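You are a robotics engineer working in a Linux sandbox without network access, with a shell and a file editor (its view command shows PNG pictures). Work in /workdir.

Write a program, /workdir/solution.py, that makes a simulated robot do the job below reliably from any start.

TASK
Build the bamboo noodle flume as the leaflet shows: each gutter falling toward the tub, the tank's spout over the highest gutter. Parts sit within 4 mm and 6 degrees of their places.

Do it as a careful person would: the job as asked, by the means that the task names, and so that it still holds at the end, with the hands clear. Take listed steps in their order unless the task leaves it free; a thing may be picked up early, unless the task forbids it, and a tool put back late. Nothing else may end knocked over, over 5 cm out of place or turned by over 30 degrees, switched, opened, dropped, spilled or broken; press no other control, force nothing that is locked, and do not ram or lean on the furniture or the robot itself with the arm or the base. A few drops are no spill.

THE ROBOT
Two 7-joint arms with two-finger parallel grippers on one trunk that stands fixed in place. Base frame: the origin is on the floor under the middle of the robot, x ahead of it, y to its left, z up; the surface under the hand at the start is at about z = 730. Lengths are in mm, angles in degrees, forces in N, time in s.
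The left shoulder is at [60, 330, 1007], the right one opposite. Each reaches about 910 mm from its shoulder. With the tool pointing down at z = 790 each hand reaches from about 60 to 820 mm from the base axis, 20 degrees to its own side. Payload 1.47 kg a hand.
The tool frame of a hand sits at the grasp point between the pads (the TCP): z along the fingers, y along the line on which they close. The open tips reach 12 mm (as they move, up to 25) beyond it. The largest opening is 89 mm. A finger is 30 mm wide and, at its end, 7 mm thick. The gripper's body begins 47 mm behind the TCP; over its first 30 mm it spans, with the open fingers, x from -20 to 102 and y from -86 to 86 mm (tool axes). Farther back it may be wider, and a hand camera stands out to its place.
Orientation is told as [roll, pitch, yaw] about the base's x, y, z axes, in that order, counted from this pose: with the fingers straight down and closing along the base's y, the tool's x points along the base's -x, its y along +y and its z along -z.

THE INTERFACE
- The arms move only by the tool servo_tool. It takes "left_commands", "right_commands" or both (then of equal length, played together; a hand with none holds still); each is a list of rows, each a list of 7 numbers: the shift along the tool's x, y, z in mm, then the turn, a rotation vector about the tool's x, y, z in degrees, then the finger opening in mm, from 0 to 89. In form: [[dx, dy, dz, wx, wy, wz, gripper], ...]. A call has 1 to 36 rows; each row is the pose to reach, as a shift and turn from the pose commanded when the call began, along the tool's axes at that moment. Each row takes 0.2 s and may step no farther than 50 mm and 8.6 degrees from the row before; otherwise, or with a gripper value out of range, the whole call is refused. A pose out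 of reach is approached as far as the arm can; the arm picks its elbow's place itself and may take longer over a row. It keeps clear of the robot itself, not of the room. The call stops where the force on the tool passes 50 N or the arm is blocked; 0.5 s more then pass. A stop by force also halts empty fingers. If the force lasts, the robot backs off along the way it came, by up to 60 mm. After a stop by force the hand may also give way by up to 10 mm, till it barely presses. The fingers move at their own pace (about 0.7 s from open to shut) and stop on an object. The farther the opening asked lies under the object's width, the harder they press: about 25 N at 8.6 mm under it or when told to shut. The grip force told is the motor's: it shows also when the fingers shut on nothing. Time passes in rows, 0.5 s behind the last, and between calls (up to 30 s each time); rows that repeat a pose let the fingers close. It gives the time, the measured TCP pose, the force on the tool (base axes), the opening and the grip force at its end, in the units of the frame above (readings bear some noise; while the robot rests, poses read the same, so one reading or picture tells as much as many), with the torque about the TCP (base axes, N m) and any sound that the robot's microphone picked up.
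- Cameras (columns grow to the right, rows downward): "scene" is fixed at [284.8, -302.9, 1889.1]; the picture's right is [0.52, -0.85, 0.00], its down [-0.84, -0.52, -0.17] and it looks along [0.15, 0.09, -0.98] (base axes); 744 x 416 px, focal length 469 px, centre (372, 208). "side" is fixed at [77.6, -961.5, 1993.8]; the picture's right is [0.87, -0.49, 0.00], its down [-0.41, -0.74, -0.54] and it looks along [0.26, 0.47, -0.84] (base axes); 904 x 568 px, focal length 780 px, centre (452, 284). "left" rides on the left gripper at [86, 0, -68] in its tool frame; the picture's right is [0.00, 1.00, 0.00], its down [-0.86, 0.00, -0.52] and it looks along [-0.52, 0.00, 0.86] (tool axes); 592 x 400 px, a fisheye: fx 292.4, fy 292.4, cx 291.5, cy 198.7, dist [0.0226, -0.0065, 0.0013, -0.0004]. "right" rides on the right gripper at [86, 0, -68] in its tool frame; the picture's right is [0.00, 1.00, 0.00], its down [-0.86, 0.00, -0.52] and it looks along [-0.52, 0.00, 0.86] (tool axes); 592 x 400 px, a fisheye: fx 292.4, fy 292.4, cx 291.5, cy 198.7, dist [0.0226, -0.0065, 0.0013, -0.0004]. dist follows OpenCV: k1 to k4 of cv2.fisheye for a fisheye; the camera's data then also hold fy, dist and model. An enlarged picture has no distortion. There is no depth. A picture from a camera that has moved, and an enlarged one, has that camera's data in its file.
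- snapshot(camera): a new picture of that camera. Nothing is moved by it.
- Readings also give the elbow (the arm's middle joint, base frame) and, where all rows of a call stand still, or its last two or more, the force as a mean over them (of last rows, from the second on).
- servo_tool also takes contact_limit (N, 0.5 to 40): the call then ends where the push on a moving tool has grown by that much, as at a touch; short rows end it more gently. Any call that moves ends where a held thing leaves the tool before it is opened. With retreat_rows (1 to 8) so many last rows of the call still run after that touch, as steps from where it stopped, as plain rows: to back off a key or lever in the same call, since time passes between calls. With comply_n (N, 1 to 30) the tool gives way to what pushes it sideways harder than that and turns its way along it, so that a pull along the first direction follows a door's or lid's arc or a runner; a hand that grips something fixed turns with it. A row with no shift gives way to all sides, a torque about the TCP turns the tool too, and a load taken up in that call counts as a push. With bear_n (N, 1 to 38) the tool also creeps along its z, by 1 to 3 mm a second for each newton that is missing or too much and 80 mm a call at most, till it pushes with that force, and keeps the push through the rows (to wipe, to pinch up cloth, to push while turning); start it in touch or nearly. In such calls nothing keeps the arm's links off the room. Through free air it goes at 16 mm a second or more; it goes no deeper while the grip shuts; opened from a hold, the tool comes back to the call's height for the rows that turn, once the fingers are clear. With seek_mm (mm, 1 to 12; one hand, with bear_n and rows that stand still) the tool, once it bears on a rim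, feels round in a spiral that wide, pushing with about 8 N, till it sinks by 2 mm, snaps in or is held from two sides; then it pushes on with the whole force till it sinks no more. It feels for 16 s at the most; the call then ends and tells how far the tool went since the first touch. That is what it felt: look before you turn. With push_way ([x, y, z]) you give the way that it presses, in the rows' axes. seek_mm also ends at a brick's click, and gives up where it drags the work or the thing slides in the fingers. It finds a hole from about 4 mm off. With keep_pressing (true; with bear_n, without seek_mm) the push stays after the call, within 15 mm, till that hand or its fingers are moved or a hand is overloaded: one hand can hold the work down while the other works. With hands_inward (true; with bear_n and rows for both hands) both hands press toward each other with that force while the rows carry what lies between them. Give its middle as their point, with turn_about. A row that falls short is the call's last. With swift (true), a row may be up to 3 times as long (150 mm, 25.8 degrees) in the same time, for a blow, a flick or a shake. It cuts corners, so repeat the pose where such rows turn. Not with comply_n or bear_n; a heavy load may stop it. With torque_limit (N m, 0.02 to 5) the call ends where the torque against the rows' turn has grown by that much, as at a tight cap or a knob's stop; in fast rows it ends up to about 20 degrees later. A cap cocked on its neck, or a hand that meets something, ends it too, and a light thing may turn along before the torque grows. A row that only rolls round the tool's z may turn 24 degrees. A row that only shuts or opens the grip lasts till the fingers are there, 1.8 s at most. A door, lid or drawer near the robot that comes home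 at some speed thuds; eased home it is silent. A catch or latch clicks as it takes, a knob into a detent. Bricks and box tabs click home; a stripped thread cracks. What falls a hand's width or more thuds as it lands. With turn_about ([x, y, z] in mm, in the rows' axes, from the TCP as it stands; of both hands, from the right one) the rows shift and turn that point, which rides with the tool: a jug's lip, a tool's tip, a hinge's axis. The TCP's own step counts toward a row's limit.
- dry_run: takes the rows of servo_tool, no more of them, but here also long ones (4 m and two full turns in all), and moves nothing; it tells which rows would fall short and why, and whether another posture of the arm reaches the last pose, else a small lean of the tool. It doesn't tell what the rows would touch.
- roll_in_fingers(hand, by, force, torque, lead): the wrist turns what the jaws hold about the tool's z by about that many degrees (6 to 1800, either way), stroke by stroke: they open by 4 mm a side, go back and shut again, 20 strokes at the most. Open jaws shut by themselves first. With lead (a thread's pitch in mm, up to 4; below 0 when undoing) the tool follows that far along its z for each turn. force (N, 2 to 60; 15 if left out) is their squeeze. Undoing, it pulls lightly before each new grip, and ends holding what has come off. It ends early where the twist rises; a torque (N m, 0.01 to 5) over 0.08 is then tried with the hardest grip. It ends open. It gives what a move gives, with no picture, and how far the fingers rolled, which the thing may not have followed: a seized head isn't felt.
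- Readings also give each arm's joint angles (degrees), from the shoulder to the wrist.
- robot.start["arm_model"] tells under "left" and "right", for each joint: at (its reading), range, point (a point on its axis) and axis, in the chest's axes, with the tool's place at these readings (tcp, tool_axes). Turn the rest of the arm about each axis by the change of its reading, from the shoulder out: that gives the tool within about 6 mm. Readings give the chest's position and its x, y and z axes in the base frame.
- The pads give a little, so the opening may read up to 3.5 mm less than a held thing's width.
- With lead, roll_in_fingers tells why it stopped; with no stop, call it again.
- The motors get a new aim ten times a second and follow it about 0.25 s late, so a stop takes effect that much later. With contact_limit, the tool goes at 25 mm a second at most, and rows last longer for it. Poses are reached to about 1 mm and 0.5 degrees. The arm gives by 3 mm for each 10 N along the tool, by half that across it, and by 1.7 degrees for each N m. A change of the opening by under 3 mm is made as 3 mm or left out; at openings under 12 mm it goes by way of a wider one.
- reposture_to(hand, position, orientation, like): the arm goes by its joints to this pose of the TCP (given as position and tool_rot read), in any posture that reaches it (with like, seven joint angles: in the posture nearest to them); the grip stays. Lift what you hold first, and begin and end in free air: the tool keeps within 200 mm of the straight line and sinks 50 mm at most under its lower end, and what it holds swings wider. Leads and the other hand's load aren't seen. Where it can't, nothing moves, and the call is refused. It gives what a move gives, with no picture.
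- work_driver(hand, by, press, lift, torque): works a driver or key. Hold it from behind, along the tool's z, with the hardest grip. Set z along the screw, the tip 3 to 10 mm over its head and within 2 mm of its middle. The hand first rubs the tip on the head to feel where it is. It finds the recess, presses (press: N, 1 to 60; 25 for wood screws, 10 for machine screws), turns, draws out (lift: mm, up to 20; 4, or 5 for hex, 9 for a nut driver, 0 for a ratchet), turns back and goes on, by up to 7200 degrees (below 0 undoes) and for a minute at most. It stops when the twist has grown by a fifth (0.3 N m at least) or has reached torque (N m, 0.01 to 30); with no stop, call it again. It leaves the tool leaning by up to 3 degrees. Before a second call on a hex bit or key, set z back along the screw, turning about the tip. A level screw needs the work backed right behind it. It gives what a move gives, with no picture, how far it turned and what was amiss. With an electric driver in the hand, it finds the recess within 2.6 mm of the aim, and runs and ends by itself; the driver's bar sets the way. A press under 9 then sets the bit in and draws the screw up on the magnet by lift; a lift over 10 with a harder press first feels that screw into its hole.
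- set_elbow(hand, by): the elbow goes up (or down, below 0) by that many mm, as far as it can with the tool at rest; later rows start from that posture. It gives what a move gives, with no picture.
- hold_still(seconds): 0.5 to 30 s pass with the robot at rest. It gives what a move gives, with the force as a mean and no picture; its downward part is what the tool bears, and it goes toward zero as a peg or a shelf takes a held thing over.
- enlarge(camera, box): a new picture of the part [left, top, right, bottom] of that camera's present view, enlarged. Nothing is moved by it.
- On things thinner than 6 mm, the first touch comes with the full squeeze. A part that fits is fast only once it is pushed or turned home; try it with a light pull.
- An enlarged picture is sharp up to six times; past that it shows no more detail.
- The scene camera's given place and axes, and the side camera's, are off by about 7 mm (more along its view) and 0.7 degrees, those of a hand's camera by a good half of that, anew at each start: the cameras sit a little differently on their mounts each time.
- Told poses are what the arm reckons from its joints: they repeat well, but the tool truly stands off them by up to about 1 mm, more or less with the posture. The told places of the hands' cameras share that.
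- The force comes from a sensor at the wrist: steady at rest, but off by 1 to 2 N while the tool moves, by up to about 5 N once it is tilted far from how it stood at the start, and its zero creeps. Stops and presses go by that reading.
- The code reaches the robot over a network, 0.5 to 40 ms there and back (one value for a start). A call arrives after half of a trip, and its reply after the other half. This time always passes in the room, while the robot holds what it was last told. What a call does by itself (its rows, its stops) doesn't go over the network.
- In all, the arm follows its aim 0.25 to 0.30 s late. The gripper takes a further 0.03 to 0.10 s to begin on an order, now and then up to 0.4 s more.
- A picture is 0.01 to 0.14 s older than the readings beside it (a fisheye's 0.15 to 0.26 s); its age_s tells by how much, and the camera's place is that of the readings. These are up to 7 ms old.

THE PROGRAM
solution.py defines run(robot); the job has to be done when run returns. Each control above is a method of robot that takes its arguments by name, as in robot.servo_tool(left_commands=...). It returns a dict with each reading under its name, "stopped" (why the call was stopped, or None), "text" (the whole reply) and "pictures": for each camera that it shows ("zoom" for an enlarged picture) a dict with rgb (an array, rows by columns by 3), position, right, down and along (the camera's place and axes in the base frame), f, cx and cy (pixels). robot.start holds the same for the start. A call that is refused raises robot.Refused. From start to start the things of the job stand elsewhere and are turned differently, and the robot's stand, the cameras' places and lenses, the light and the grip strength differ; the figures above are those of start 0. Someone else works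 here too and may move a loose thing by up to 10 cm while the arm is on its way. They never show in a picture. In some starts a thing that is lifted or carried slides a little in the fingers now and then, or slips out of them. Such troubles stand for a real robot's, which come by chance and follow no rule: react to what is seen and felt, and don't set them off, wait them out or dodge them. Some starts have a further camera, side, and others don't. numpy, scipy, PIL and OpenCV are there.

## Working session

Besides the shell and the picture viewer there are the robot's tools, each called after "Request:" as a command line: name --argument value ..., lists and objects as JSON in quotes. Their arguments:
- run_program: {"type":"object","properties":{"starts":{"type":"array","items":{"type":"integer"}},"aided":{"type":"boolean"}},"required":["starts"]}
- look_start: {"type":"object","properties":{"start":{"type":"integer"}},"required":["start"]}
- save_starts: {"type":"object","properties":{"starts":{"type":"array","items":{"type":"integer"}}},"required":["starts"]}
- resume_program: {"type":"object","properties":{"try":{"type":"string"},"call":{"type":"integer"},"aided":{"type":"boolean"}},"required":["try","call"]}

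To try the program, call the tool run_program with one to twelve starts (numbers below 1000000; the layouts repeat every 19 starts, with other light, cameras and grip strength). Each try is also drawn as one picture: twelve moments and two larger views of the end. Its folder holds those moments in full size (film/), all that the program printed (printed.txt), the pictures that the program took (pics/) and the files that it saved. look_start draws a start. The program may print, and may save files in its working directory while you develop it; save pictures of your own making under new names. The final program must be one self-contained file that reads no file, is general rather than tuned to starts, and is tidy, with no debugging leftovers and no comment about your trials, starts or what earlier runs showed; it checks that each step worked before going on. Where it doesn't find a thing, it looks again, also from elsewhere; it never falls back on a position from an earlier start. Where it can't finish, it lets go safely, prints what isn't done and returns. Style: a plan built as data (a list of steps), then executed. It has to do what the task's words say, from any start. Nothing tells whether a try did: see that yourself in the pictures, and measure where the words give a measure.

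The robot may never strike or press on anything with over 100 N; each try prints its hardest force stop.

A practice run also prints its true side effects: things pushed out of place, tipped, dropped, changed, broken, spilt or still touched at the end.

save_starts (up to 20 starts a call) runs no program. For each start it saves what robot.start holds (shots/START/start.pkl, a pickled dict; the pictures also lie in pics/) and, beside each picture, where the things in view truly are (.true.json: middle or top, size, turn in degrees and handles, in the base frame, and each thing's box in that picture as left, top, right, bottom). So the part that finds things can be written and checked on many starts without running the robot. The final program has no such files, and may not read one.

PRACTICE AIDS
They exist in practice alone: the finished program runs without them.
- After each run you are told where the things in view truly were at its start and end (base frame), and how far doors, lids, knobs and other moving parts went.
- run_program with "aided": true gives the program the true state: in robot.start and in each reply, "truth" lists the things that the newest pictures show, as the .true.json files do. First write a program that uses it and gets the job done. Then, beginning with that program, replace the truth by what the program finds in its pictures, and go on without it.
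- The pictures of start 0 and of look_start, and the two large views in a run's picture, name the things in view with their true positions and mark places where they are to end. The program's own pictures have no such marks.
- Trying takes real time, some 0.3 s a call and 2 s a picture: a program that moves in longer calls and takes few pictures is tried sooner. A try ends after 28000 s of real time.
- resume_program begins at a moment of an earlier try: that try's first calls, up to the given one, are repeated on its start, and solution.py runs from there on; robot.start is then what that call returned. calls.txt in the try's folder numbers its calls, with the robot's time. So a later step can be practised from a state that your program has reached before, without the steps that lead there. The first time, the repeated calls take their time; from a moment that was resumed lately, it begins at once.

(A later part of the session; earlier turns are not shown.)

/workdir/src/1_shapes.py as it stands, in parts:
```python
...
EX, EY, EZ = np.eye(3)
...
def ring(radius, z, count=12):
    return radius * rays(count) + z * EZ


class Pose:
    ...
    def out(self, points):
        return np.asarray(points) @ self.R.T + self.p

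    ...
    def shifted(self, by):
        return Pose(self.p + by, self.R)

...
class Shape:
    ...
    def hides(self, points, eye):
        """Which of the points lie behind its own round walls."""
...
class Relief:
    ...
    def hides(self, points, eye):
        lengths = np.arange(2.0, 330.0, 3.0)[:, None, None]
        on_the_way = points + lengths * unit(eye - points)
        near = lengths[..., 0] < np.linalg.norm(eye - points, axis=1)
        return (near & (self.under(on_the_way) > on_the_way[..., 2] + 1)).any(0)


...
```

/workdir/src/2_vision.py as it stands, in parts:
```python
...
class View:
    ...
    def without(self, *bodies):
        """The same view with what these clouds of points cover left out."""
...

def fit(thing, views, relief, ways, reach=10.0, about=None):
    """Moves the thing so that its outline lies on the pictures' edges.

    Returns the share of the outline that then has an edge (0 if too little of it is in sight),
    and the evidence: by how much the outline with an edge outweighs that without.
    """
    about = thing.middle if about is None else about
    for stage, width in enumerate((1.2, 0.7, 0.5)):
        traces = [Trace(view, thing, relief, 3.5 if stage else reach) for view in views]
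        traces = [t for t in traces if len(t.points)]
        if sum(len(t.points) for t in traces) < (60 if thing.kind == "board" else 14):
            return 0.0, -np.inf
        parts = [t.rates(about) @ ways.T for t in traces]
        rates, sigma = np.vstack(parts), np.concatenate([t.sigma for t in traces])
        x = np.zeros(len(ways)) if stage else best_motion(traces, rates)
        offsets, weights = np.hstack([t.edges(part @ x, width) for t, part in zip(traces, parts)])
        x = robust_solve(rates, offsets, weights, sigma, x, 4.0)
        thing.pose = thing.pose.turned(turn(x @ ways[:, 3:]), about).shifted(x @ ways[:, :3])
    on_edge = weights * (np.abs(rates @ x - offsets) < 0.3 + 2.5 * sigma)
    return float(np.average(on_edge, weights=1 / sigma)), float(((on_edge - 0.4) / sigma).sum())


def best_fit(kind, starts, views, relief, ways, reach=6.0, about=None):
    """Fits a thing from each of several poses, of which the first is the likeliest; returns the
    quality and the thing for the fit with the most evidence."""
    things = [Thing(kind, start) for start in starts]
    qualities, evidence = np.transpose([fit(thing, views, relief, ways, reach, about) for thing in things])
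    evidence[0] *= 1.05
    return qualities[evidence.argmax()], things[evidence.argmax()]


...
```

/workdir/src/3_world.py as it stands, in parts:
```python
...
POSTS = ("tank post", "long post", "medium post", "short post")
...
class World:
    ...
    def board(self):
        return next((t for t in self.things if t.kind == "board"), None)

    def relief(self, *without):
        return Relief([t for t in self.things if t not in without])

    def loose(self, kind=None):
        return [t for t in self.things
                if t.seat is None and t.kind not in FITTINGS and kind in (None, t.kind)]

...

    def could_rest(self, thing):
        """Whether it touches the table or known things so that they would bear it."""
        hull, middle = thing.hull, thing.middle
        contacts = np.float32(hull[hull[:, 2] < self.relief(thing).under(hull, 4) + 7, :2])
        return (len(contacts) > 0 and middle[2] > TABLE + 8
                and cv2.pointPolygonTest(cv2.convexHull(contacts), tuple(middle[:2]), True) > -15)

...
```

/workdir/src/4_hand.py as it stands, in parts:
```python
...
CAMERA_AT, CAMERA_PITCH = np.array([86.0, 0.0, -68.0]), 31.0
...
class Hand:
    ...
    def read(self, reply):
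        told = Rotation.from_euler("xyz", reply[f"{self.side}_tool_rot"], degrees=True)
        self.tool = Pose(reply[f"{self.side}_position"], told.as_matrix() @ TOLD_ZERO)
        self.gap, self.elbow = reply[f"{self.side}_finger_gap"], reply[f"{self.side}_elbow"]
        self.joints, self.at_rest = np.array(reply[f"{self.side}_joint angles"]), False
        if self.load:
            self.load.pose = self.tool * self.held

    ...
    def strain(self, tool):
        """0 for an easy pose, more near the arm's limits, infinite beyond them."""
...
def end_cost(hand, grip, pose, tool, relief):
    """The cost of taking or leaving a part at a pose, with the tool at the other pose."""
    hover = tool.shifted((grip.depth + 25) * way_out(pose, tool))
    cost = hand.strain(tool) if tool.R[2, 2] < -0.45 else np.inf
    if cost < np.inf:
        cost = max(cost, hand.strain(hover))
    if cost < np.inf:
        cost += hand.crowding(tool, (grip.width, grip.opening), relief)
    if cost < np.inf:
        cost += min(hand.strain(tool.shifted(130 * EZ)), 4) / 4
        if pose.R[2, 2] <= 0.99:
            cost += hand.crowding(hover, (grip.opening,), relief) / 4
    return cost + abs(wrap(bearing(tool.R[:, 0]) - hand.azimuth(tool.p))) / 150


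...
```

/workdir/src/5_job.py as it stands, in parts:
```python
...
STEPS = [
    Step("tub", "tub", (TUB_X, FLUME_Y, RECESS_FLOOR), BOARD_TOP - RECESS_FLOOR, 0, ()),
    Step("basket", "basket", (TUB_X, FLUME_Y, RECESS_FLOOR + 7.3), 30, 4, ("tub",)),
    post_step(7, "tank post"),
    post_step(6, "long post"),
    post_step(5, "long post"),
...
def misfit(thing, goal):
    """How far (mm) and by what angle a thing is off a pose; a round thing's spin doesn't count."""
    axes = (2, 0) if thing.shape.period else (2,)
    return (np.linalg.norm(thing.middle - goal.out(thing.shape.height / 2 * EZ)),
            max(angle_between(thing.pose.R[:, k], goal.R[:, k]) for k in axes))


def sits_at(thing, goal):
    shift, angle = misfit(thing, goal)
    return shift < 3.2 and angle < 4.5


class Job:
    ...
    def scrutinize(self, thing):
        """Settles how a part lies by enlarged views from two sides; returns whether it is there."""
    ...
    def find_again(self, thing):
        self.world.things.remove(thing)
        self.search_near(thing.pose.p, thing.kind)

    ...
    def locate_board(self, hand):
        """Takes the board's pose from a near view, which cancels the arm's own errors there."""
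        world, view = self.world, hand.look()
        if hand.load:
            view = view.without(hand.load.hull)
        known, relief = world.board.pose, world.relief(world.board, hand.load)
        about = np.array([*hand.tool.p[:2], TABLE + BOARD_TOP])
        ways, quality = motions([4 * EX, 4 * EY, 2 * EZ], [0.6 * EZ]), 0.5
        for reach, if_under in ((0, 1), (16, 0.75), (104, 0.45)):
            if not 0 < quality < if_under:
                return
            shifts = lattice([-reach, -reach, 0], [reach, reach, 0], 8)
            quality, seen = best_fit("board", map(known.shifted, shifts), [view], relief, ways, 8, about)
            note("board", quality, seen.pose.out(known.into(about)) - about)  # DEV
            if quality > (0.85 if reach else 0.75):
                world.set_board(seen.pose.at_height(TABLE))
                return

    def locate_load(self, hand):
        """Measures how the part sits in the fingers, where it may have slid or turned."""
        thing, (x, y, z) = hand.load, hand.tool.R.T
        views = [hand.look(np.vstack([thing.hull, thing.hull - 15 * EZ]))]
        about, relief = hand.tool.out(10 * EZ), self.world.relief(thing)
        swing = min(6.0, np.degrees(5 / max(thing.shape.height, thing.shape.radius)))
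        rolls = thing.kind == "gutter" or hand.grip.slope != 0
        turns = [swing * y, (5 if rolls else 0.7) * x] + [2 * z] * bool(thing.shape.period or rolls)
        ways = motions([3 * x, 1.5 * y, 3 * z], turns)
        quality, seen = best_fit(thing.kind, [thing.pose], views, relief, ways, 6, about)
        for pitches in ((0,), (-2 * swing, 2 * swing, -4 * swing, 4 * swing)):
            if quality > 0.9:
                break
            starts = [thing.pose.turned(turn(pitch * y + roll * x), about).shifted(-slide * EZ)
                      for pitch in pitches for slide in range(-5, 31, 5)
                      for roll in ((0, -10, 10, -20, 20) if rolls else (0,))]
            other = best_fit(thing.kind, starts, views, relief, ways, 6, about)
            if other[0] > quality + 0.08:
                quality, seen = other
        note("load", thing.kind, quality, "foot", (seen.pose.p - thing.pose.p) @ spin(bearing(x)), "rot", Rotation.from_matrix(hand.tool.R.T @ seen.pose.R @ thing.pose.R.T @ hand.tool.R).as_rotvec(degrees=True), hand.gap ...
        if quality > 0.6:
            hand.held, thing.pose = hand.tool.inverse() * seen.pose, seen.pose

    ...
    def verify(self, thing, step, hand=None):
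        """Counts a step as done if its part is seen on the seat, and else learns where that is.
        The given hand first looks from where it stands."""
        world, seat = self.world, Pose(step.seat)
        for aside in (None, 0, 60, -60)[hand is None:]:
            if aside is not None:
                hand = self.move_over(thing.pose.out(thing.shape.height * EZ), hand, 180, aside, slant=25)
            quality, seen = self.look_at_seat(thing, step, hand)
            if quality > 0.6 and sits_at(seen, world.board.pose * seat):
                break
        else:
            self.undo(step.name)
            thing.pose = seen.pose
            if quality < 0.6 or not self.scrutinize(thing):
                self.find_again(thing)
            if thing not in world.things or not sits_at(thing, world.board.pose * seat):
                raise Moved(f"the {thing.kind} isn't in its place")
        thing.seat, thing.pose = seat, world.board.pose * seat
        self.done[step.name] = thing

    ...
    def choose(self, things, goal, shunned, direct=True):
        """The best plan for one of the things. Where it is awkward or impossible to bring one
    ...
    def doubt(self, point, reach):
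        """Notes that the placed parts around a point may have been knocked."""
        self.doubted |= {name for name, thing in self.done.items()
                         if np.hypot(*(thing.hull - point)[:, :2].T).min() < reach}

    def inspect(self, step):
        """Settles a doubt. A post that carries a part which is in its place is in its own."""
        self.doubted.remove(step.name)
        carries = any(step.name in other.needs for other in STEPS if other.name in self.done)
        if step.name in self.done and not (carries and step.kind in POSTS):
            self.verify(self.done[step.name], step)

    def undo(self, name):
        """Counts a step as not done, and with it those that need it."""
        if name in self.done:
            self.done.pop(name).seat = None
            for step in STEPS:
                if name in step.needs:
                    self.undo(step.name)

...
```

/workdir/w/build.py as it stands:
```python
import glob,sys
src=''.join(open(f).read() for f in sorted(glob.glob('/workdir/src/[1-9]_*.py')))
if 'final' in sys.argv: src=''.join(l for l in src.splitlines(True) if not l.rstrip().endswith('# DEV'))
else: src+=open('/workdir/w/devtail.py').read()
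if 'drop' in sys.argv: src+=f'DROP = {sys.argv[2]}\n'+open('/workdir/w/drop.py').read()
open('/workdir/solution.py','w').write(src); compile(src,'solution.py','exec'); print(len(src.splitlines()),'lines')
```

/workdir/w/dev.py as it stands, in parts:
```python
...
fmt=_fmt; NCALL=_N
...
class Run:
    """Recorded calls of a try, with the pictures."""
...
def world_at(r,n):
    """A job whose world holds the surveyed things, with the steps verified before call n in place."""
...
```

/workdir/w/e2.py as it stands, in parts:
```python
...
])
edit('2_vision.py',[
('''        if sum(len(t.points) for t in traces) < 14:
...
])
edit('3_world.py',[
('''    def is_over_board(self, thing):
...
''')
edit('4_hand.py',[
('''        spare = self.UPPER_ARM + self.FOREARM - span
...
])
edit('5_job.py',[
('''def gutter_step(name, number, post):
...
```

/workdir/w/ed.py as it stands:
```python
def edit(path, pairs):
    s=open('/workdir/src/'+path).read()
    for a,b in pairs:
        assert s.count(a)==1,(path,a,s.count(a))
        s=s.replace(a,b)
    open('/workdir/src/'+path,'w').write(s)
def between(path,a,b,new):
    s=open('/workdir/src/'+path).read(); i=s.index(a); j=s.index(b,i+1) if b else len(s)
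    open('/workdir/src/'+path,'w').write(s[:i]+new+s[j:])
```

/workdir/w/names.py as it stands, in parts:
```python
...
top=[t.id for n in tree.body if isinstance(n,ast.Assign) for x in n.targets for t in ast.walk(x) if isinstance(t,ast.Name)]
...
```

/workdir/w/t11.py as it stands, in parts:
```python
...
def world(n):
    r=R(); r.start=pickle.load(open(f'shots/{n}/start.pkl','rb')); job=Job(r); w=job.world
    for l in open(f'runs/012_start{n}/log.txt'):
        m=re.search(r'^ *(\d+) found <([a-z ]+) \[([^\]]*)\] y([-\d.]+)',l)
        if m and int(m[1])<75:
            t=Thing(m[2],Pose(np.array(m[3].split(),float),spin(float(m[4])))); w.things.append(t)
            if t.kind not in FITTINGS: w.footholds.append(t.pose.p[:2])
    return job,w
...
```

View /workdir/w/m1.png

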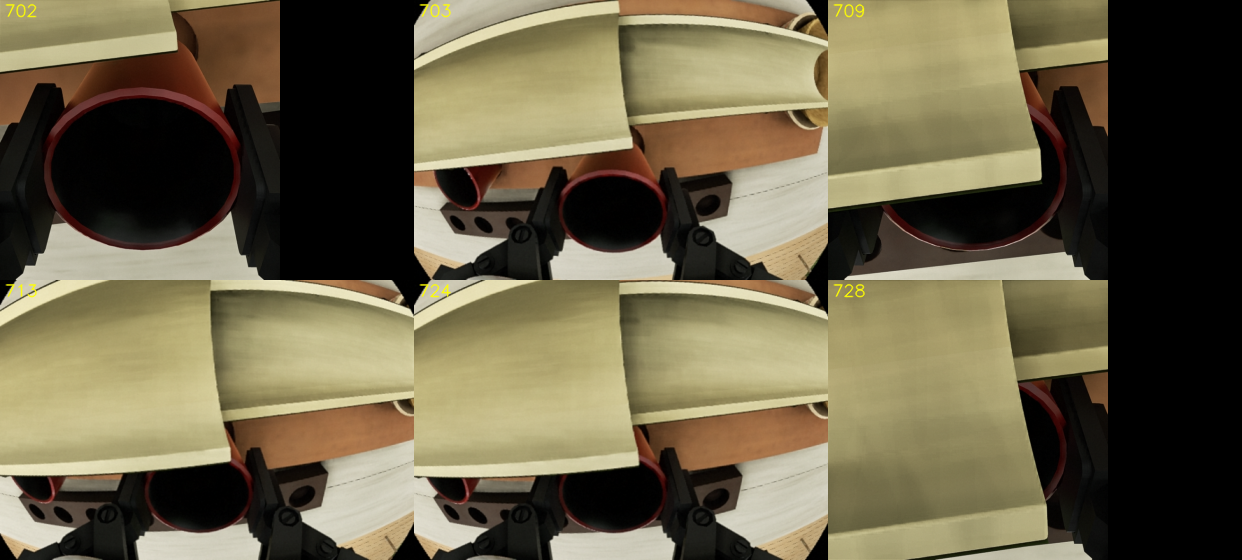

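```bash
cd /workdir/w; cat > e4.py <<'E'
from ed import *
edit('2_vision.py',[
('def fit(thing, views, relief, ways, reach=10.0, about=None):','def fit(thing, views, relief, ways, reach, about, least):'),
('''    Returns the share of the outline that then has an edge (0 if too little of it is in sight),
    and the evidence: by how much the outline with an edge outweighs that without.''','''    Returns the share of the outline that then has an edge (0 if fewer than the least number of its
    points are in sight), and the evidence: by how much the outline with an edge outweighs that without.'''),
('''< (60 if thing.kind == "board" else 14):''','''< least:'''),
('def best_fit(kind, starts, views, relief, ways, reach=6.0, about=None):','def best_fit(kind, starts, views, relief, ways, reach=6.0, about=None, least=14):'),
('''    qualities, evidence = np.transpose([fit(thing, views, relief, ways, reach, about) for thing in things])
''','''    qualities, evidence = np.transpose([fit(t, views, relief, ways, reach, about, least) for t in things])
'''),
])
edit('3_world.py',[
('''    def could_rest(self''','''    def is_covered(self, thing):
        cells, heights = thing.cells()
        return np.mean(self.relief(thing).top[cells] > heights) > 0.4

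    def could_rest(self'''),
])
edit('4_hand.py',[
('''        cost += min(hand.strain(tool.shifted(130 * EZ)), 4) / 4
''','''        cost += min(hand.strain(tool.shifted(130 * EZ)), 4) / 4
        cost += 8 * relief.hides(tool.p + ring(15, 15, 6), tool.out(CAMERA_AT)).mean()
'''),
('''    """The cost of taking or leaving a part at a pose, with the tool at the other pose."""
''','''    """The cost of taking or leaving a part at a pose, with the tool at the other pose: the arm's
    strain, the want of room for the hand, and what blocks the camera's sight."""
'''),
])
edit('5_job.py',[
('''            quality, seen = best_fit("board", map(known.shifted, shifts), [view], relief, ways, 8, about)
''','''            quality, seen = best_fit("board", map(known.shifted, shifts), [view], relief, ways, 8, about,
                                     least=14 + reach)
'''),
('''            other = best_fit(thing.kind, starts, views, relief, ways, 6, about)
            if other[0] > quality + 0.08:
''','''            other = best_fit(thing.kind, starts, views, relief, ways, 6, about, least=25)
            if other[0] > max(quality + 0.08, 0.72):
'''),
('''            self.undo(step.name)
            thing.pose = seen.pose
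            if quality < 0.6 or not self.scrutinize(thing):
                self.find_again(thing)
            if thing not in world.things or not sits_at(thing, world.board.pose * seat):
''','''            self.undo(step.name)
            thing.pose = seen.pose if quality > 0.6 else thing.pose
            if not self.scrutinize(thing):
                self.find_again(thing)
            if thing not in world.things or not sits_at(thing, world.board.pose * seat, 1.2):
'''),
('''def sits_at(thing, goal):
    shift, angle = misfit(thing, goal)
    return shift < 3.2 and angle < 4.5
''','''def sits_at(thing, goal, leeway=1.0):
    shift, angle = misfit(thing, goal)
    return shift < 3.2 * leeway and angle < 4.5 * leeway
'''),
('''        """Settles a doubt. A post that carries a part which is in its place is in its own."""
        self.doubted.remove(step.name)
        carries = any(step.name in other.needs for other in STEPS if other.name in self.done)
        if step.name in self.done and not (carries and step.kind in POSTS):
''','''        """Settles a doubt. A covered part can't be seen; it is judged by the part on top of it."""
        self.doubted.remove(step.name)
        if step.name in self.done and not self.world.is_covered(self.done[step.name]):
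'''),
])
E
python3 e4.py; python3 build.py; python3 names.py; cd ..; python3 - <<'E'
import glob,re,numpy as np
for d in sorted(glob.glob('runs/01[2345]*')):
    for l in open(d+'/log.txt'):
        if re.match(r' *\d+ load ',l):
            A=[np.array(a.split(),float) for a in re.findall(r'\[([-\d. e]*)\]',l)]
            if np.linalg.norm(A[0])>5.5 and (d<'runs/015' or int(l.split()[0])<660): print(d[5:],l.rstrip()[:100])
E
cat > w/t22.py <<'E'
exec(open('/workdir/w/dev.py').read())
r=Run('015_start33'); job=world_at(r,750); w=job.world
for n,t in job.done.items():
    c,h=t.cells(); print(n,round(float(np.mean(w.relief(t).top[c]>h)),2),end='; ')
for run in ('015_start33','015_start32','015_start29','015_start30','015_start35','015_start36','015_start37'):
    r=Run(run); n=[int(l.split()[0]) for l in r.log if ' plan first cup' in l][0]; job=world_at(r,n); w=job.world; print('\n',run)
    for s in STEPS[-2:]:
        g=w.board.pose*Pose(s.seat); p=job.choose(w.loose('cup'),g,[]); print('  ',round(p.cost,1),p.direct,p.hand.side,fmt(p.goal*p.grasp),p.grip.width,end=''); p.thing.seat=Pose(s.seat); p.thing.pose=g
E
OMP_NUM_THREADS=1 python3 w/t22.py
```

```text
1975 lines
undefined []
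unused []
long [(611, 112), (1493, 111), (1593, 112), (1943, 135), (1953, 116), (1956, 136), (1965, 164), (1966, 131)]
012_start0  375 load short post 0.96 foot [-1.2 -0.1 -6.9] rot [-0.4 -0.4 0.0] 27.20
012_start12  735 load cup 0.94 foot [-4.2 4.2 3.3] rot [5.2 -3.7 1.3] 6.80
012_start12  738 load cup 0.98 foot [5.9 5.2 2.3] rot [8.2 7.6 1.7] 6.80
012_start15  598 load cup 0.17 foot [5.6 1.1 5.5] rot [-0.2 10.8 -0.0] 54.70
012_start2  234 load long post 0.95 foot [-2.8 0.1 5.6] rot [0.1 -4.1 -0.0] 27.90
012_start2  237 load long post 0.96 foot [2.8 0.2 -5.1] rot [-0.1 3.9 -0.0] 27.90
012_start2  323 load medium post 0.94 foot [-2.2 -0.1 6.0] rot [0.1 -6.2 -0.0] 27.60
012_start2  326 load medium post 0.95 foot [2.0 -0.1 -6.0] rot [-0.3 6.0 0.0] 27.60
012_start2  331 load medium post 0.92 foot [-1.7 0.0 7.0] rot [0.2 -6.2 -0.0] 27.60
012_start2  334 load medium post 0.95 foot [1.6 -0.2 -7.3] rot [-0.2 6.2 0.0] 27.60
012_start2  380 load short post 0.80 foot [5.3 -0.7 12.7] rot [-0.6 4.2 -0.1] 27.90
012_start2  383 load short post 0.95 foot [-4.7 0.6 -12.4] rot [0.5 -4.1 -0.0] 27.90
012_start2  772 load cup 0.34 foot [-5.8 -4.2 -0.8] rot [-6.2 -9.4 0.4] 8.10
012_start9   88 load tub 0.91 foot [-2.3 1.8 -6.6] rot [-1.5 0.3 -0.9] 7.90
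012_start9  651 load cup 0.40 foot [10.0 5.3 6.4] rot [3.5 14.6 0.9] 9.20
013_start1  561 load lid 0.81 foot [-1.3 0.2 -9.5] rot [0.8 -1.1 -0.0] 17.30
013_start1  566 load lid 0.83 foot [2.2 -0.5 6.9] rot [-0.1 8.7 -0.0] 17.30
013_start1  686 load cup 0.76 foot [11.9 0.2 -17.8] rot [0.2 18.4 0.0] 54.40
013_start4  160 load tank post 1.00 foot [0.1 0.3 -16.5] rot [0.5 0.1 -0.0] 27.10
013_start4  335 load medium post 0.91 foot [-0.4 -1.1 -8.6] rot [-0.2 -0.1 -0.0] 27.10
013_start6  336 load medium post 0.96 foot [-0.5 -0.2 -5.9] rot [0.2 -0.2 0.0] 27.60
013_start6  642 load cup 0.99 foot [5.5 -0.9 -2.7] rot [-1.0 5.9 -0.1] 8.40
013_start8  725 load basket 1.00 foot [1.3 3.1 -4.6] rot [0.9 1.7 -0.3] 6.10
014_start10  280 load long post 0.99 foot [-1.1 1.1 -14.9] rot [0.7 -0.3 0.0] 27.50
014_start11 1250 load gutter 0.99 foot [5.5 -0.6 1.7] rot [-0.2 9.3 -0.0] 43.50
014_start11 1259 load gutter 0.99 foot [5.1 -0.0 2.3] rot [-0.2 8.0 -0.0] 43.50
014_start11 1264 load gutter 0.96 foot [6.4 -0.0 3.2] rot [0.1 9.9 0.0] 43.50
014_start11 1270 load gutter 0.65 foot [-10.7 0.6 8.7] rot [2.9 -15.5 -1.3] 43.50
014_start11 1284 load gutter 0.72 foot [12.2 -1.3 0.1] rot [-4.4 18.4 -0.7] 43.50
014_start14  450 load medium post 0.67 foot [6.0 -2.3 1.7] rot [1.0 3.1 0.0] 27.70
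014_start14  454 load medium post 0.91 foot [-5.8 -1.4 -0.4] rot [-0.8 -3.1 0.0] 27.70
014_start14  624 load short post 0.71 foot [6.7 -2.0 -3.2] rot [1.5 11.3 0.2] 28.10
014_start14  631 load short post 0.85 foot [-6.9 -2.6 4.6] rot [-1.2 -11.0 0.1] 28.10
014_start14 1114 load gutter 0.99 foot [-2.2 -4.1 -7.1] rot [-5.4 -14.5 -3.3] 43.60
tub 0.83; basket 0.04; post 7 1.0; post 6 1.0; post 5 1.0; post 4 1.0; post 3 1.0; post 2 1.0; post 1 1.0; lowest gutter 0.14; middle gutter 0.14; highest gutter 0.04; tank 0.88; lid 0.0; first cup 0.42; second cup 0.42; 
 015_start33
   2.6 True left (521,-2,804 h-90 l-0 r6) 8.5   2.4 True left (541,-143,795 h5 l30 r0) 55
 015_start32
   2.5 True left (631,-163,808 h-30 l20 r6) 8.5   2.4 True right (642,-260,807 h6 l10 r-6) 8.5
 015_start29
   2.6 True left (469,-240,808 h-29 l20 r6) 8.5   2.5 True right (487,-385,807 h7 l10 r6) 8.5
 015_start30
   3.3 True right (469,-110,807 h102 l-15 r-6) 8.5   2.7 True left (491,-224,808 h-6 l20 r-6) 8.5
 015_start35
   2.7 True left (533,-81,807 h-18 l10 r6) 8.5   2.8 True right (538,-176,807 h6 l10 r-6) 8.5
 015_start36
   2.3 True left (482,-151,795 h-173 l-30 r0) 55   3.1 True right (492,-314,807 h19 l10 r6) 8.5
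 015_start37
   2.9 True left (490,-76,807 h-15 l10 r6) 8.5   2.3 True right (499,-170,807 h9 l10 r-6) 8.5
```

```bash
cd /workdir/w; python3 - <<'E'
from ed import *
edit('3_world.py',[('''        return np.mean(self.relief(thing).top[cells] > heights) > 0.4
''','''        return np.mean(self.relief(thing, self.board).top[cells] > heights) > 0.5
''')])
E
python3 build.py; cd ..; OMP_NUM_THREADS=1 python3 w/t22.py | head -1
```

```text
1975 lines
tub 0.83; basket 0.04; post 7 1.0; post 6 1.0; post 5 1.0; post 4 1.0; post 3 1.0; post 2 1.0; post 1 1.0; lowest gutter 0.14; middle gutter 0.14; highest gutter 0.04; tank 0.88; lid 0.0; first cup 0.42; second cup 0.42; 
```

Request:
run_program --starts '[48,49,51,52,54,56]' --aided true

```text
start 48: the program ran to its end; ended at 943 s after 707 calls; force stops 0; side effects: none; picture: runs/016_start48/film.png
truly, at the start (base frame, mm): flume board middle [529.0, -311.0, 740.0], turned -89.0 degrees; tank post middle [394.0, -116.0, 817.0], turned -91.0 degrees; long post middle [390.0, -396.0, 801.0], turned -91.0 degrees; long post middle [392.0, -228.0, 801.0], turned -91.0 degrees; medium post middle [727.0, -496.0, 778.0], turned -150.0 degrees; medium post middle [391.0, -284.0, 785.0], turned -91.0 degrees; short post middle [398.0, 144.0, 762.0], turned -115.0 degrees; short post middle [668.0, -485.0, 762.0], turned 174.0 degrees; bamboo gutter middle [347.0, -32.0, 752.0], turned -13.0 degrees; bamboo gutter middle [320.0, -355.0, 752.0], turned -88.0 degrees; bamboo gutter middle [306.0, -620.0, 752.0], turned -99.0 degrees; bamboo tank middle [504.0, 72.0, 770.0], turned -147.0 degrees; tank lid middle [537.0, 194.0, 743.0], turned -41.0 degrees; noodle tub middle [564.0, -771.0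, 749.0], turned -134.0 degrees; straining basket middle [406.0, -687.0, 752.0], turned -89.0 degrees; dipping cup middle [354.0, 54.0, 758.0], turned -99.0 degrees
truly, at the end (base frame, mm): flume board middle [529.0, -311.0, 740.0], turned -89.0 degrees; tank post middle [550.0, -36.0, 817.0], turned -96.0 degrees; long post middle [550.0, -111.0, 801.0], turned -24.0 degrees; long post middle [551.0, -191.0, 801.0], turned -144.0 degrees; medium post middle [553.0, -330.0, 785.0], turned -35.0 degrees; medium post middle [551.0, -250.0, 785.0], turned -96.0 degrees; short post middle [553.0, -390.0, 769.0], turned -108.0 degrees; short post middle [554.0, -470.0, 769.0], turned -156.0 degrees; bamboo gutter middle [552.0, -290.0, 844.0], turned -90.0 degrees; bamboo gutter middle [551.0, -149.0, 876.0], turned -89.0 degrees; bamboo gutter middle [554.0, -430.0, 812.0], turned -89.0 degrees; bamboo tank middle [549.0, -51.0, 926.0], turned -90.0 degrees; tank lid middle [550.0, -36.0, 972.0], turned -58.0 degrees; noodle tub middle [556.0, -552.0, 762.0], turned -117.0 degrees; straining basket middle [555.0, -552.0, 772.0], turned -70.0 degrees; dipping cup middle [485.0, -221.0, 771.0], turned 135.0 degrees
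The flume is built.

start 49: the program ran to its end; ended at 1037 s after 778 calls; force stops 0; side effects: none; picture: runs/016_start49/film.png
truly, at the start (base frame, mm): flume board middle [537.0, -200.0, 740.0], turned -90.0 degrees; tank post middle [410.0, 35.0, 817.0], turned -91.0 degrees; long post middle [407.0, -245.0, 801.0], turned -91.0 degrees; long post middle [409.0, -77.0, 801.0], turned -91.0 degrees; medium post middle [406.0, -301.0, 785.0], turned -91.0 degrees; medium post middle [269.0, -227.0, 778.0], turned -22.0 degrees; short post middle [713.0, 23.0, 762.0], turned -177.0 degrees; short post middle [407.0, -189.0, 769.0], turned -91.0 degrees; bamboo gutter middle [311.0, 4.0, 752.0], turned -76.0 degrees; bamboo gutter middle [340.0, -219.0, 752.0], turned -91.0 degrees; bamboo gutter middle [305.0, -439.0, 752.0], turned 84.0 degrees; bamboo tank middle [718.0, 153.0, 770.0], turned 29.0 degrees; tank lid middle [419.0, 220.0, 743.0], turned 54.0 degrees; noodle tub middle [725.0, -572.0, 749.0], turned -137.0 degrees; straining basket middle [387.0, -609.0, 752.0], turned -105.0 degrees; dipping cup middle [547.0, 173.0, 758.0], turned -28.0 degrees
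truly, at the end (base frame, mm): flume board middle [537.0, -200.0, 740.0], turned -90.0 degrees; tank post middle [560.0, 75.0, 817.0], turned -85.0 degrees; long post middle [560.0, -80.0, 801.0], turned -73.0 degrees; long post middle [561.0, 0.0, 801.0], turned -109.0 degrees; medium post middle [560.0, -139.0, 785.0], turned 35.0 degrees; medium post middle [561.0, -219.0, 785.0], turned -28.0 degrees; short post middle [559.0, -279.0, 769.0], turned -123.0 degrees; short post middle [560.0, -359.0, 769.0], turned 168.0 degrees; bamboo gutter middle [559.0, -318.0, 812.0], turned -90.0 degrees; bamboo gutter middle [561.0, -39.0, 876.0], turned -90.0 degrees; bamboo gutter middle [560.0, -178.0, 844.0], turned -90.0 degrees; bamboo tank middle [560.0, 60.0, 926.0], turned -90.0 degrees; tank lid middle [561.0, 75.0, 972.0], turned 35.0 degrees; noodle tub middle [559.0, -439.0, 762.0], turned -106.0 degrees; straining basket middle [560.0, -441.0, 772.0], turned -74.0 degrees; dipping cup middle [493.0, -249.0, 771.0], turned -67.0 degrees
tank: the tank slipped out of the fingers
The flume is built.

start 51: the program ran to its end; ended at 1016 s after 750 calls; force stops 0; side effects: none; picture: runs/016_start51/film.png
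truly, at the start (base frame, mm): flume board middle [690.0, -234.0, 740.0], turned -90.0 degrees; tank post middle [559.0, -98.0, 817.0], turned -89.0 degrees; long post middle [563.0, -378.0, 801.0], turned -89.0 degrees; long post middle [561.0, -210.0, 801.0], turned -89.0 degrees; medium post middle [564.0, -434.0, 785.0], turned -89.0 degrees; medium post middle [823.0, -223.0, 778.0], turned -83.0 degrees; short post middle [688.0, 133.0, 762.0], turned -7.0 degrees; short post middle [562.0, -322.0, 769.0], turned -89.0 degrees; bamboo gutter middle [448.0, -44.0, 752.0], turned -94.0 degrees; bamboo gutter middle [464.0, -227.0, 752.0], turned -103.0 degrees; bamboo gutter middle [439.0, -440.0, 752.0], turned -90.0 degrees; bamboo tank middle [485.0, 171.0, 770.0], turned 166.0 degrees; tank lid middle [603.0, 169.0, 743.0], turned 172.0 degrees; noodle tub middle [768.0, -670.0, 749.0], turned -176.0 degrees; straining basket middle [568.0, -628.0, 752.0], turned 67.0 degrees; dipping cup middle [538.0, -1.0, 758.0], turned -45.0 degrees
truly, at the end (base frame, mm): flume board middle [691.0, -234.0, 740.0], turned -90.0 degrees; tank post middle [713.0, 40.0, 817.0], turned -75.0 degrees; long post middle [713.0, -113.0, 801.0], turned -11.0 degrees; long post middle [712.0, -34.0, 801.0], turned -11.0 degrees; medium post middle [713.0, -173.0, 785.0], turned 1.0 degrees; medium post middle [714.0, -253.0, 785.0], turned -113.0 degrees; short post middle [714.0, -392.0, 769.0], turned 75.0 degrees; short post middle [714.0, -313.0, 769.0], turned -83.0 degrees; bamboo gutter middle [714.0, -352.0, 812.0], turned -90.0 degrees; bamboo gutter middle [713.0, -213.0, 844.0], turned -90.0 degrees; bamboo gutter middle [713.0, -73.0, 876.0], turned -90.0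 degrees; bamboo tank middle [713.0, 26.0, 926.0], turned -90.0 degrees; tank lid middle [714.0, 41.0, 972.0], turned 94.0 degrees; noodle tub middle [715.0, -474.0, 762.0], turned 159.0 degrees; straining basket middle [715.0, -474.0, 772.0], turned 85.0 degrees; dipping cup middle [646.0, -144.0, 771.0], turned -87.0 degrees
tub: the tub has slid to the fingertips
The flume is built.

start 52: the program ran to its end; ended at 3440 s after 2014 calls; force stops 0; side effects: none; picture: runs/016_start52/film.png
truly, at the start (base frame, mm): flume board middle [588.0, -94.0, 740.0], turned -90.0 degrees; tank post middle [447.0, 102.0, 817.0], turned -87.0 degrees; long post middle [462.0, -178.0, 801.0], turned -87.0 degrees; long post middle [453.0, -10.0, 801.0], turned -87.0 degrees; medium post middle [443.0, -604.0, 778.0], turned 49.0 degrees; medium post middle [710.0, 76.0, 778.0], turned 144.0 degrees; short post middle [450.0, 46.0, 769.0], turned -87.0 degrees; short post middle [459.0, -122.0, 769.0], turned -87.0 degrees; bamboo gutter middle [367.0, 152.0, 752.0], turned -89.0 degrees; bamboo gutter middle [363.0, -75.0, 752.0], turned -100.0 degrees; bamboo gutter middle [354.0, -342.0, 752.0], turned -89.0 degrees; bamboo tank middle [525.0, 338.0, 770.0], turned 90.0 degrees; tank lid middle [544.0, 436.0, 743.0], turned 113.0 degrees; noodle tub middle [818.0, -524.0, 749.0], turned 60.0 degrees; straining basket middle [623.0, -527.0, 752.0], turned 176.0 degrees; dipping cup middle [448.0, 211.0, 758.0], turned -93.0 degrees
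truly, at the end (base frame, mm): flume board middle [588.0, -94.0, 740.0], turned -90.0 degrees; tank post middle [368.0, -185.0, 744.0], turned -44.0 degrees; long post middle [611.0, 107.0, 801.0], turned -66.0 degrees; long post middle [722.0, -401.0, 744.0], turned 145.0 degrees; medium post middle [611.0, -33.0, 785.0], turned 115.0 degrees; medium post middle [611.0, -113.0, 785.0], turned 124.0 degrees; short post middle [610.0, -172.0, 769.0], turned -105.0 degrees; short post middle [610.0, -253.0, 769.0], turned -33.0 degrees; bamboo gutter middle [610.0, -212.0, 812.0], turned -90.0 degrees; bamboo gutter middle [706.0, -100.0, 747.0], turned -104.0 degrees; bamboo gutter middle [611.0, -72.0, 844.0], turned -91.0 degrees; bamboo tank middle [525.0, 338.0, 770.0], turned 90.0 degrees; tank lid middle [544.0, 436.0, 743.0], turned 113.0 degrees; noodle tub middle [609.0, -334.0, 762.0], turned 33.0 degrees; straining basket middle [610.0, -335.0, 772.0], turned -169.0 degrees; dipping cup middle [542.0, -142.0, 771.0], turned -147.0 degrees
tub: the tub slipped out of the fingers
post 7: the tank post slipped out of the fingers
post 7: the fingers didn't close on the tank post
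post 7: the left arm can't reach its goal
Parking: the left arm can't reach its goal
post 7: no tank post was seen where a hand could take it
post 7: no tank post was seen where a hand could take it
post 7: no tank post was seen where a hand could take it
post 6: the long post slipped out of the fingers
post 5: the fingers didn't close on the long post
post 5: the fingers didn't close on the long post
post 5: the robot refused servo_tool: row 1 steps farther than a row can; nothing moved
Parking: the right arm can't reach its goal
post 6: the long post isn't in its place
post 5: the fingers didn't close on the long post
post 6: the long post isn't in its place
post 5: the fingers didn't close on the long post
post 6: the long post isn't in its place
post 6: the long post has slid to the fingertips
post 5: the fingers didn't close on the long post
post 5: the right arm can't reach its goal
post 5: the fingers didn't close on the long post
post 6: the long post isn't in its place
post 5: no long post was seen where a hand could take it
first cup: the fingers didn't close on the tank post
first cup: the fingers didn't close on the tank post
first cup: the fingers didn't close on the tank post
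first cup: the fingers didn't close on the tank post
first cup: the tank post wasn't where it had been
first cup: the long post wasn't where it had been
first cup: the fingers didn't close on the long post
first cup: the long post wasn't where it had been
middle gutter: the gutter isn't in its place
middle gutter: the fingers didn't close on the long post
middle gutter: the long post wasn't where it had been
middle gutter: the fingers didn't close on the long post
middle gutter: the long post slipped out of the fingers
Not done: post 7, post 5, highest gutter, tank, lid

start 54: the program ran to its end; ended at 983 s after 741 calls; force stops 0; side effects: none; picture: runs/016_start54/film.png
truly, at the start (base frame, mm): flume board middle [587.0, -150.0, 740.0], turned -90.0 degrees; tank post middle [449.0, 4.0, 817.0], turned -93.0 degrees; long post middle [435.0, -276.0, 801.0], turned -93.0 degrees; long post middle [444.0, -108.0, 801.0], turned -93.0 degrees; medium post middle [433.0, -332.0, 785.0], turned -93.0 degrees; medium post middle [466.0, 96.0, 778.0], turned -7.0 degrees; short post middle [446.0, -52.0, 769.0], turned -93.0 degrees; short post middle [702.0, -307.0, 762.0], turned 24.0 degrees; bamboo gutter middle [369.0, 41.0, 752.0], turned -90.0 degrees; bamboo gutter middle [349.0, -156.0, 752.0], turned -93.0 degrees; bamboo gutter middle [360.0, -371.0, 752.0], turned -93.0 degrees; bamboo tank middle [658.0, 262.0, 770.0], turned -55.0 degrees; tank lid middle [426.0, 219.0, 743.0], turned -60.0 degrees; noodle tub middle [670.0, -646.0, 749.0], turned -174.0 degrees; straining basket middle [476.0, -577.0, 752.0], turned 125.0 degrees; dipping cup middle [518.0, 226.0, 758.0], turned 149.0 degrees
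truly, at the end (base frame, mm): flume board middle [587.0, -150.0, 740.0], turned -90.0 degrees; tank post middle [611.0, 125.0, 817.0], turned -76.0 degrees; long post middle [609.0, -30.0, 801.0], turned -135.0 degrees; long post middle [611.0, 51.0, 801.0], turned -111.0 degrees; medium post middle [610.0, -169.0, 785.0], turned -75.0 degrees; medium post middle [610.0, -89.0, 785.0], turned 11.0 degrees; short post middle [610.0, -309.0, 769.0], turned -50.0 degrees; short post middle [610.0, -229.0, 769.0], turned 90.0 degrees; bamboo gutter middle [611.0, -268.0, 812.0], turned -90.0 degrees; bamboo gutter middle [610.0, -128.0, 844.0], turned -90.0 degrees; bamboo gutter middle [610.0, 11.0, 876.0], turned -90.0 degrees; bamboo tank middle [610.0, 111.0, 926.0], turned -91.0 degrees; tank lid middle [611.0, 125.0, 972.0], turned -59.0 degrees; noodle tub middle [609.0, -392.0, 762.0], turned -169.0 degrees; straining basket middle [610.0, -389.0, 772.0], turned 141.0 degrees; dipping cup middle [545.0, -59.0, 771.0], turned 119.0 degrees
lid: the lid wasn't where it had been
The flume is built.

start 56: the program ran to its end; ended at 1098 s after 798 calls; force stops 0; side effects: none; picture: runs/016_start56/film.png
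truly, at the start (base frame, mm): flume board middle [546.0, -143.0, 740.0], turned -87.0 degrees; tank post middle [400.0, -45.0, 817.0], turned -90.0 degrees; long post middle [399.0, -325.0, 801.0], turned -90.0 degrees; long post middle [399.0, -157.0, 801.0], turned -90.0 degrees; medium post middle [398.0, -381.0, 785.0], turned -90.0 degrees; medium post middle [399.0, -213.0, 785.0], turned -90.0 degrees; short post middle [383.0, 180.0, 762.0], turned 31.0 degrees; short post middle [252.0, -255.0, 762.0], turned 119.0 degrees; bamboo gutter middle [311.0, -8.0, 752.0], turned -89.0 degrees; bamboo gutter middle [320.0, -199.0, 752.0], turned -90.0 degrees; bamboo gutter middle [301.0, -423.0, 752.0], turned -83.0 degrees; bamboo tank middle [469.0, 244.0, 770.0], turned 115.0 degrees; tank lid middle [398.0, 87.0, 743.0], turned -85.0 degrees; noodle tub middle [684.0, -614.0, 749.0], turned 133.0 degrees; straining basket middle [468.0, -622.0, 752.0], turned -122.0 degrees; dipping cup middle [353.0, 254.0, 758.0], turned 19.0 degrees
truly, at the end (base frame, mm): flume board middle [546.0, -143.0, 740.0], turned -87.0 degrees; tank post middle [557.0, 134.0, 817.0], turned -70.0 degrees; long post middle [564.0, -21.0, 801.0], turned -118.0 degrees; long post middle [560.0, 59.0, 801.0], turned -82.0 degrees; medium post middle [570.0, -160.0, 785.0], turned -58.0 degrees; medium post middle [566.0, -81.0, 785.0], turned -105.0 degrees; short post middle [573.0, -220.0, 769.0], turned 33.0 degrees; short post middle [576.0, -300.0, 769.0], turned 10.0 degrees; bamboo gutter middle [575.0, -260.0, 812.0], turned -87.0 degrees; bamboo gutter middle [562.0, 19.0, 876.0], turned -88.0 degrees; bamboo gutter middle [568.0, -120.0, 844.0], turned -87.0 degrees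; bamboo tank middle [556.0, 119.0, 926.0], turned -92.0 degrees; tank lid middle [557.0, 133.0, 972.0], turned -77.0 degrees; noodle tub middle [579.0, -381.0, 762.0], turned 177.0 degrees; straining basket middle [580.0, -381.0, 772.0], turned -100.0 degrees; dipping cup middle [499.0, -54.0, 771.0], turned -56.0 degrees
tub: the tub wasn't where it had been
tank: the tank slipped out of the fingers
The flume is built.
```

```bash
cd /workdir; ls; ls runs | tail -20; wc -l src/*.py; cat w/lg.sh; cat w/odd2.sh
```

```text
pics
runs
shots
solution.py
src
start0
w
013_start8
014_start10
014_start11
014_start13
014_start14
014_start16
014_start17
015_start29
015_start30
015_start32
015_start33
015_start35
015_start36
015_start37
016_start48
016_start49
016_start51
016_start52
016_start54
016_start56
  457 src/1_shapes.py
  335 src/2_vision.py
  157 src/3_world.py
  437 src/4_hand.py
  550 src/5_job.py
 1936 total
#!/bin/bash
# usage: lg.sh run from to
awk -v a=${2:-0} -v b=${3:-99999} '$1>=a && $1<=b' /workdir/runs/$1/log.txt | grep -v 'stops so far: [0-9]*, the hardest at [0-9]* N$\|times; it\|as much as was' | head -${5:-70} | cut -c1-${4:-170}
#!/bin/bash
# odd lines up to a call number
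python3 /workdir/w/odd.py $1 "guess${3:+|$3}" | awk -v b=$2 '/^==/ || $1<=b'
```

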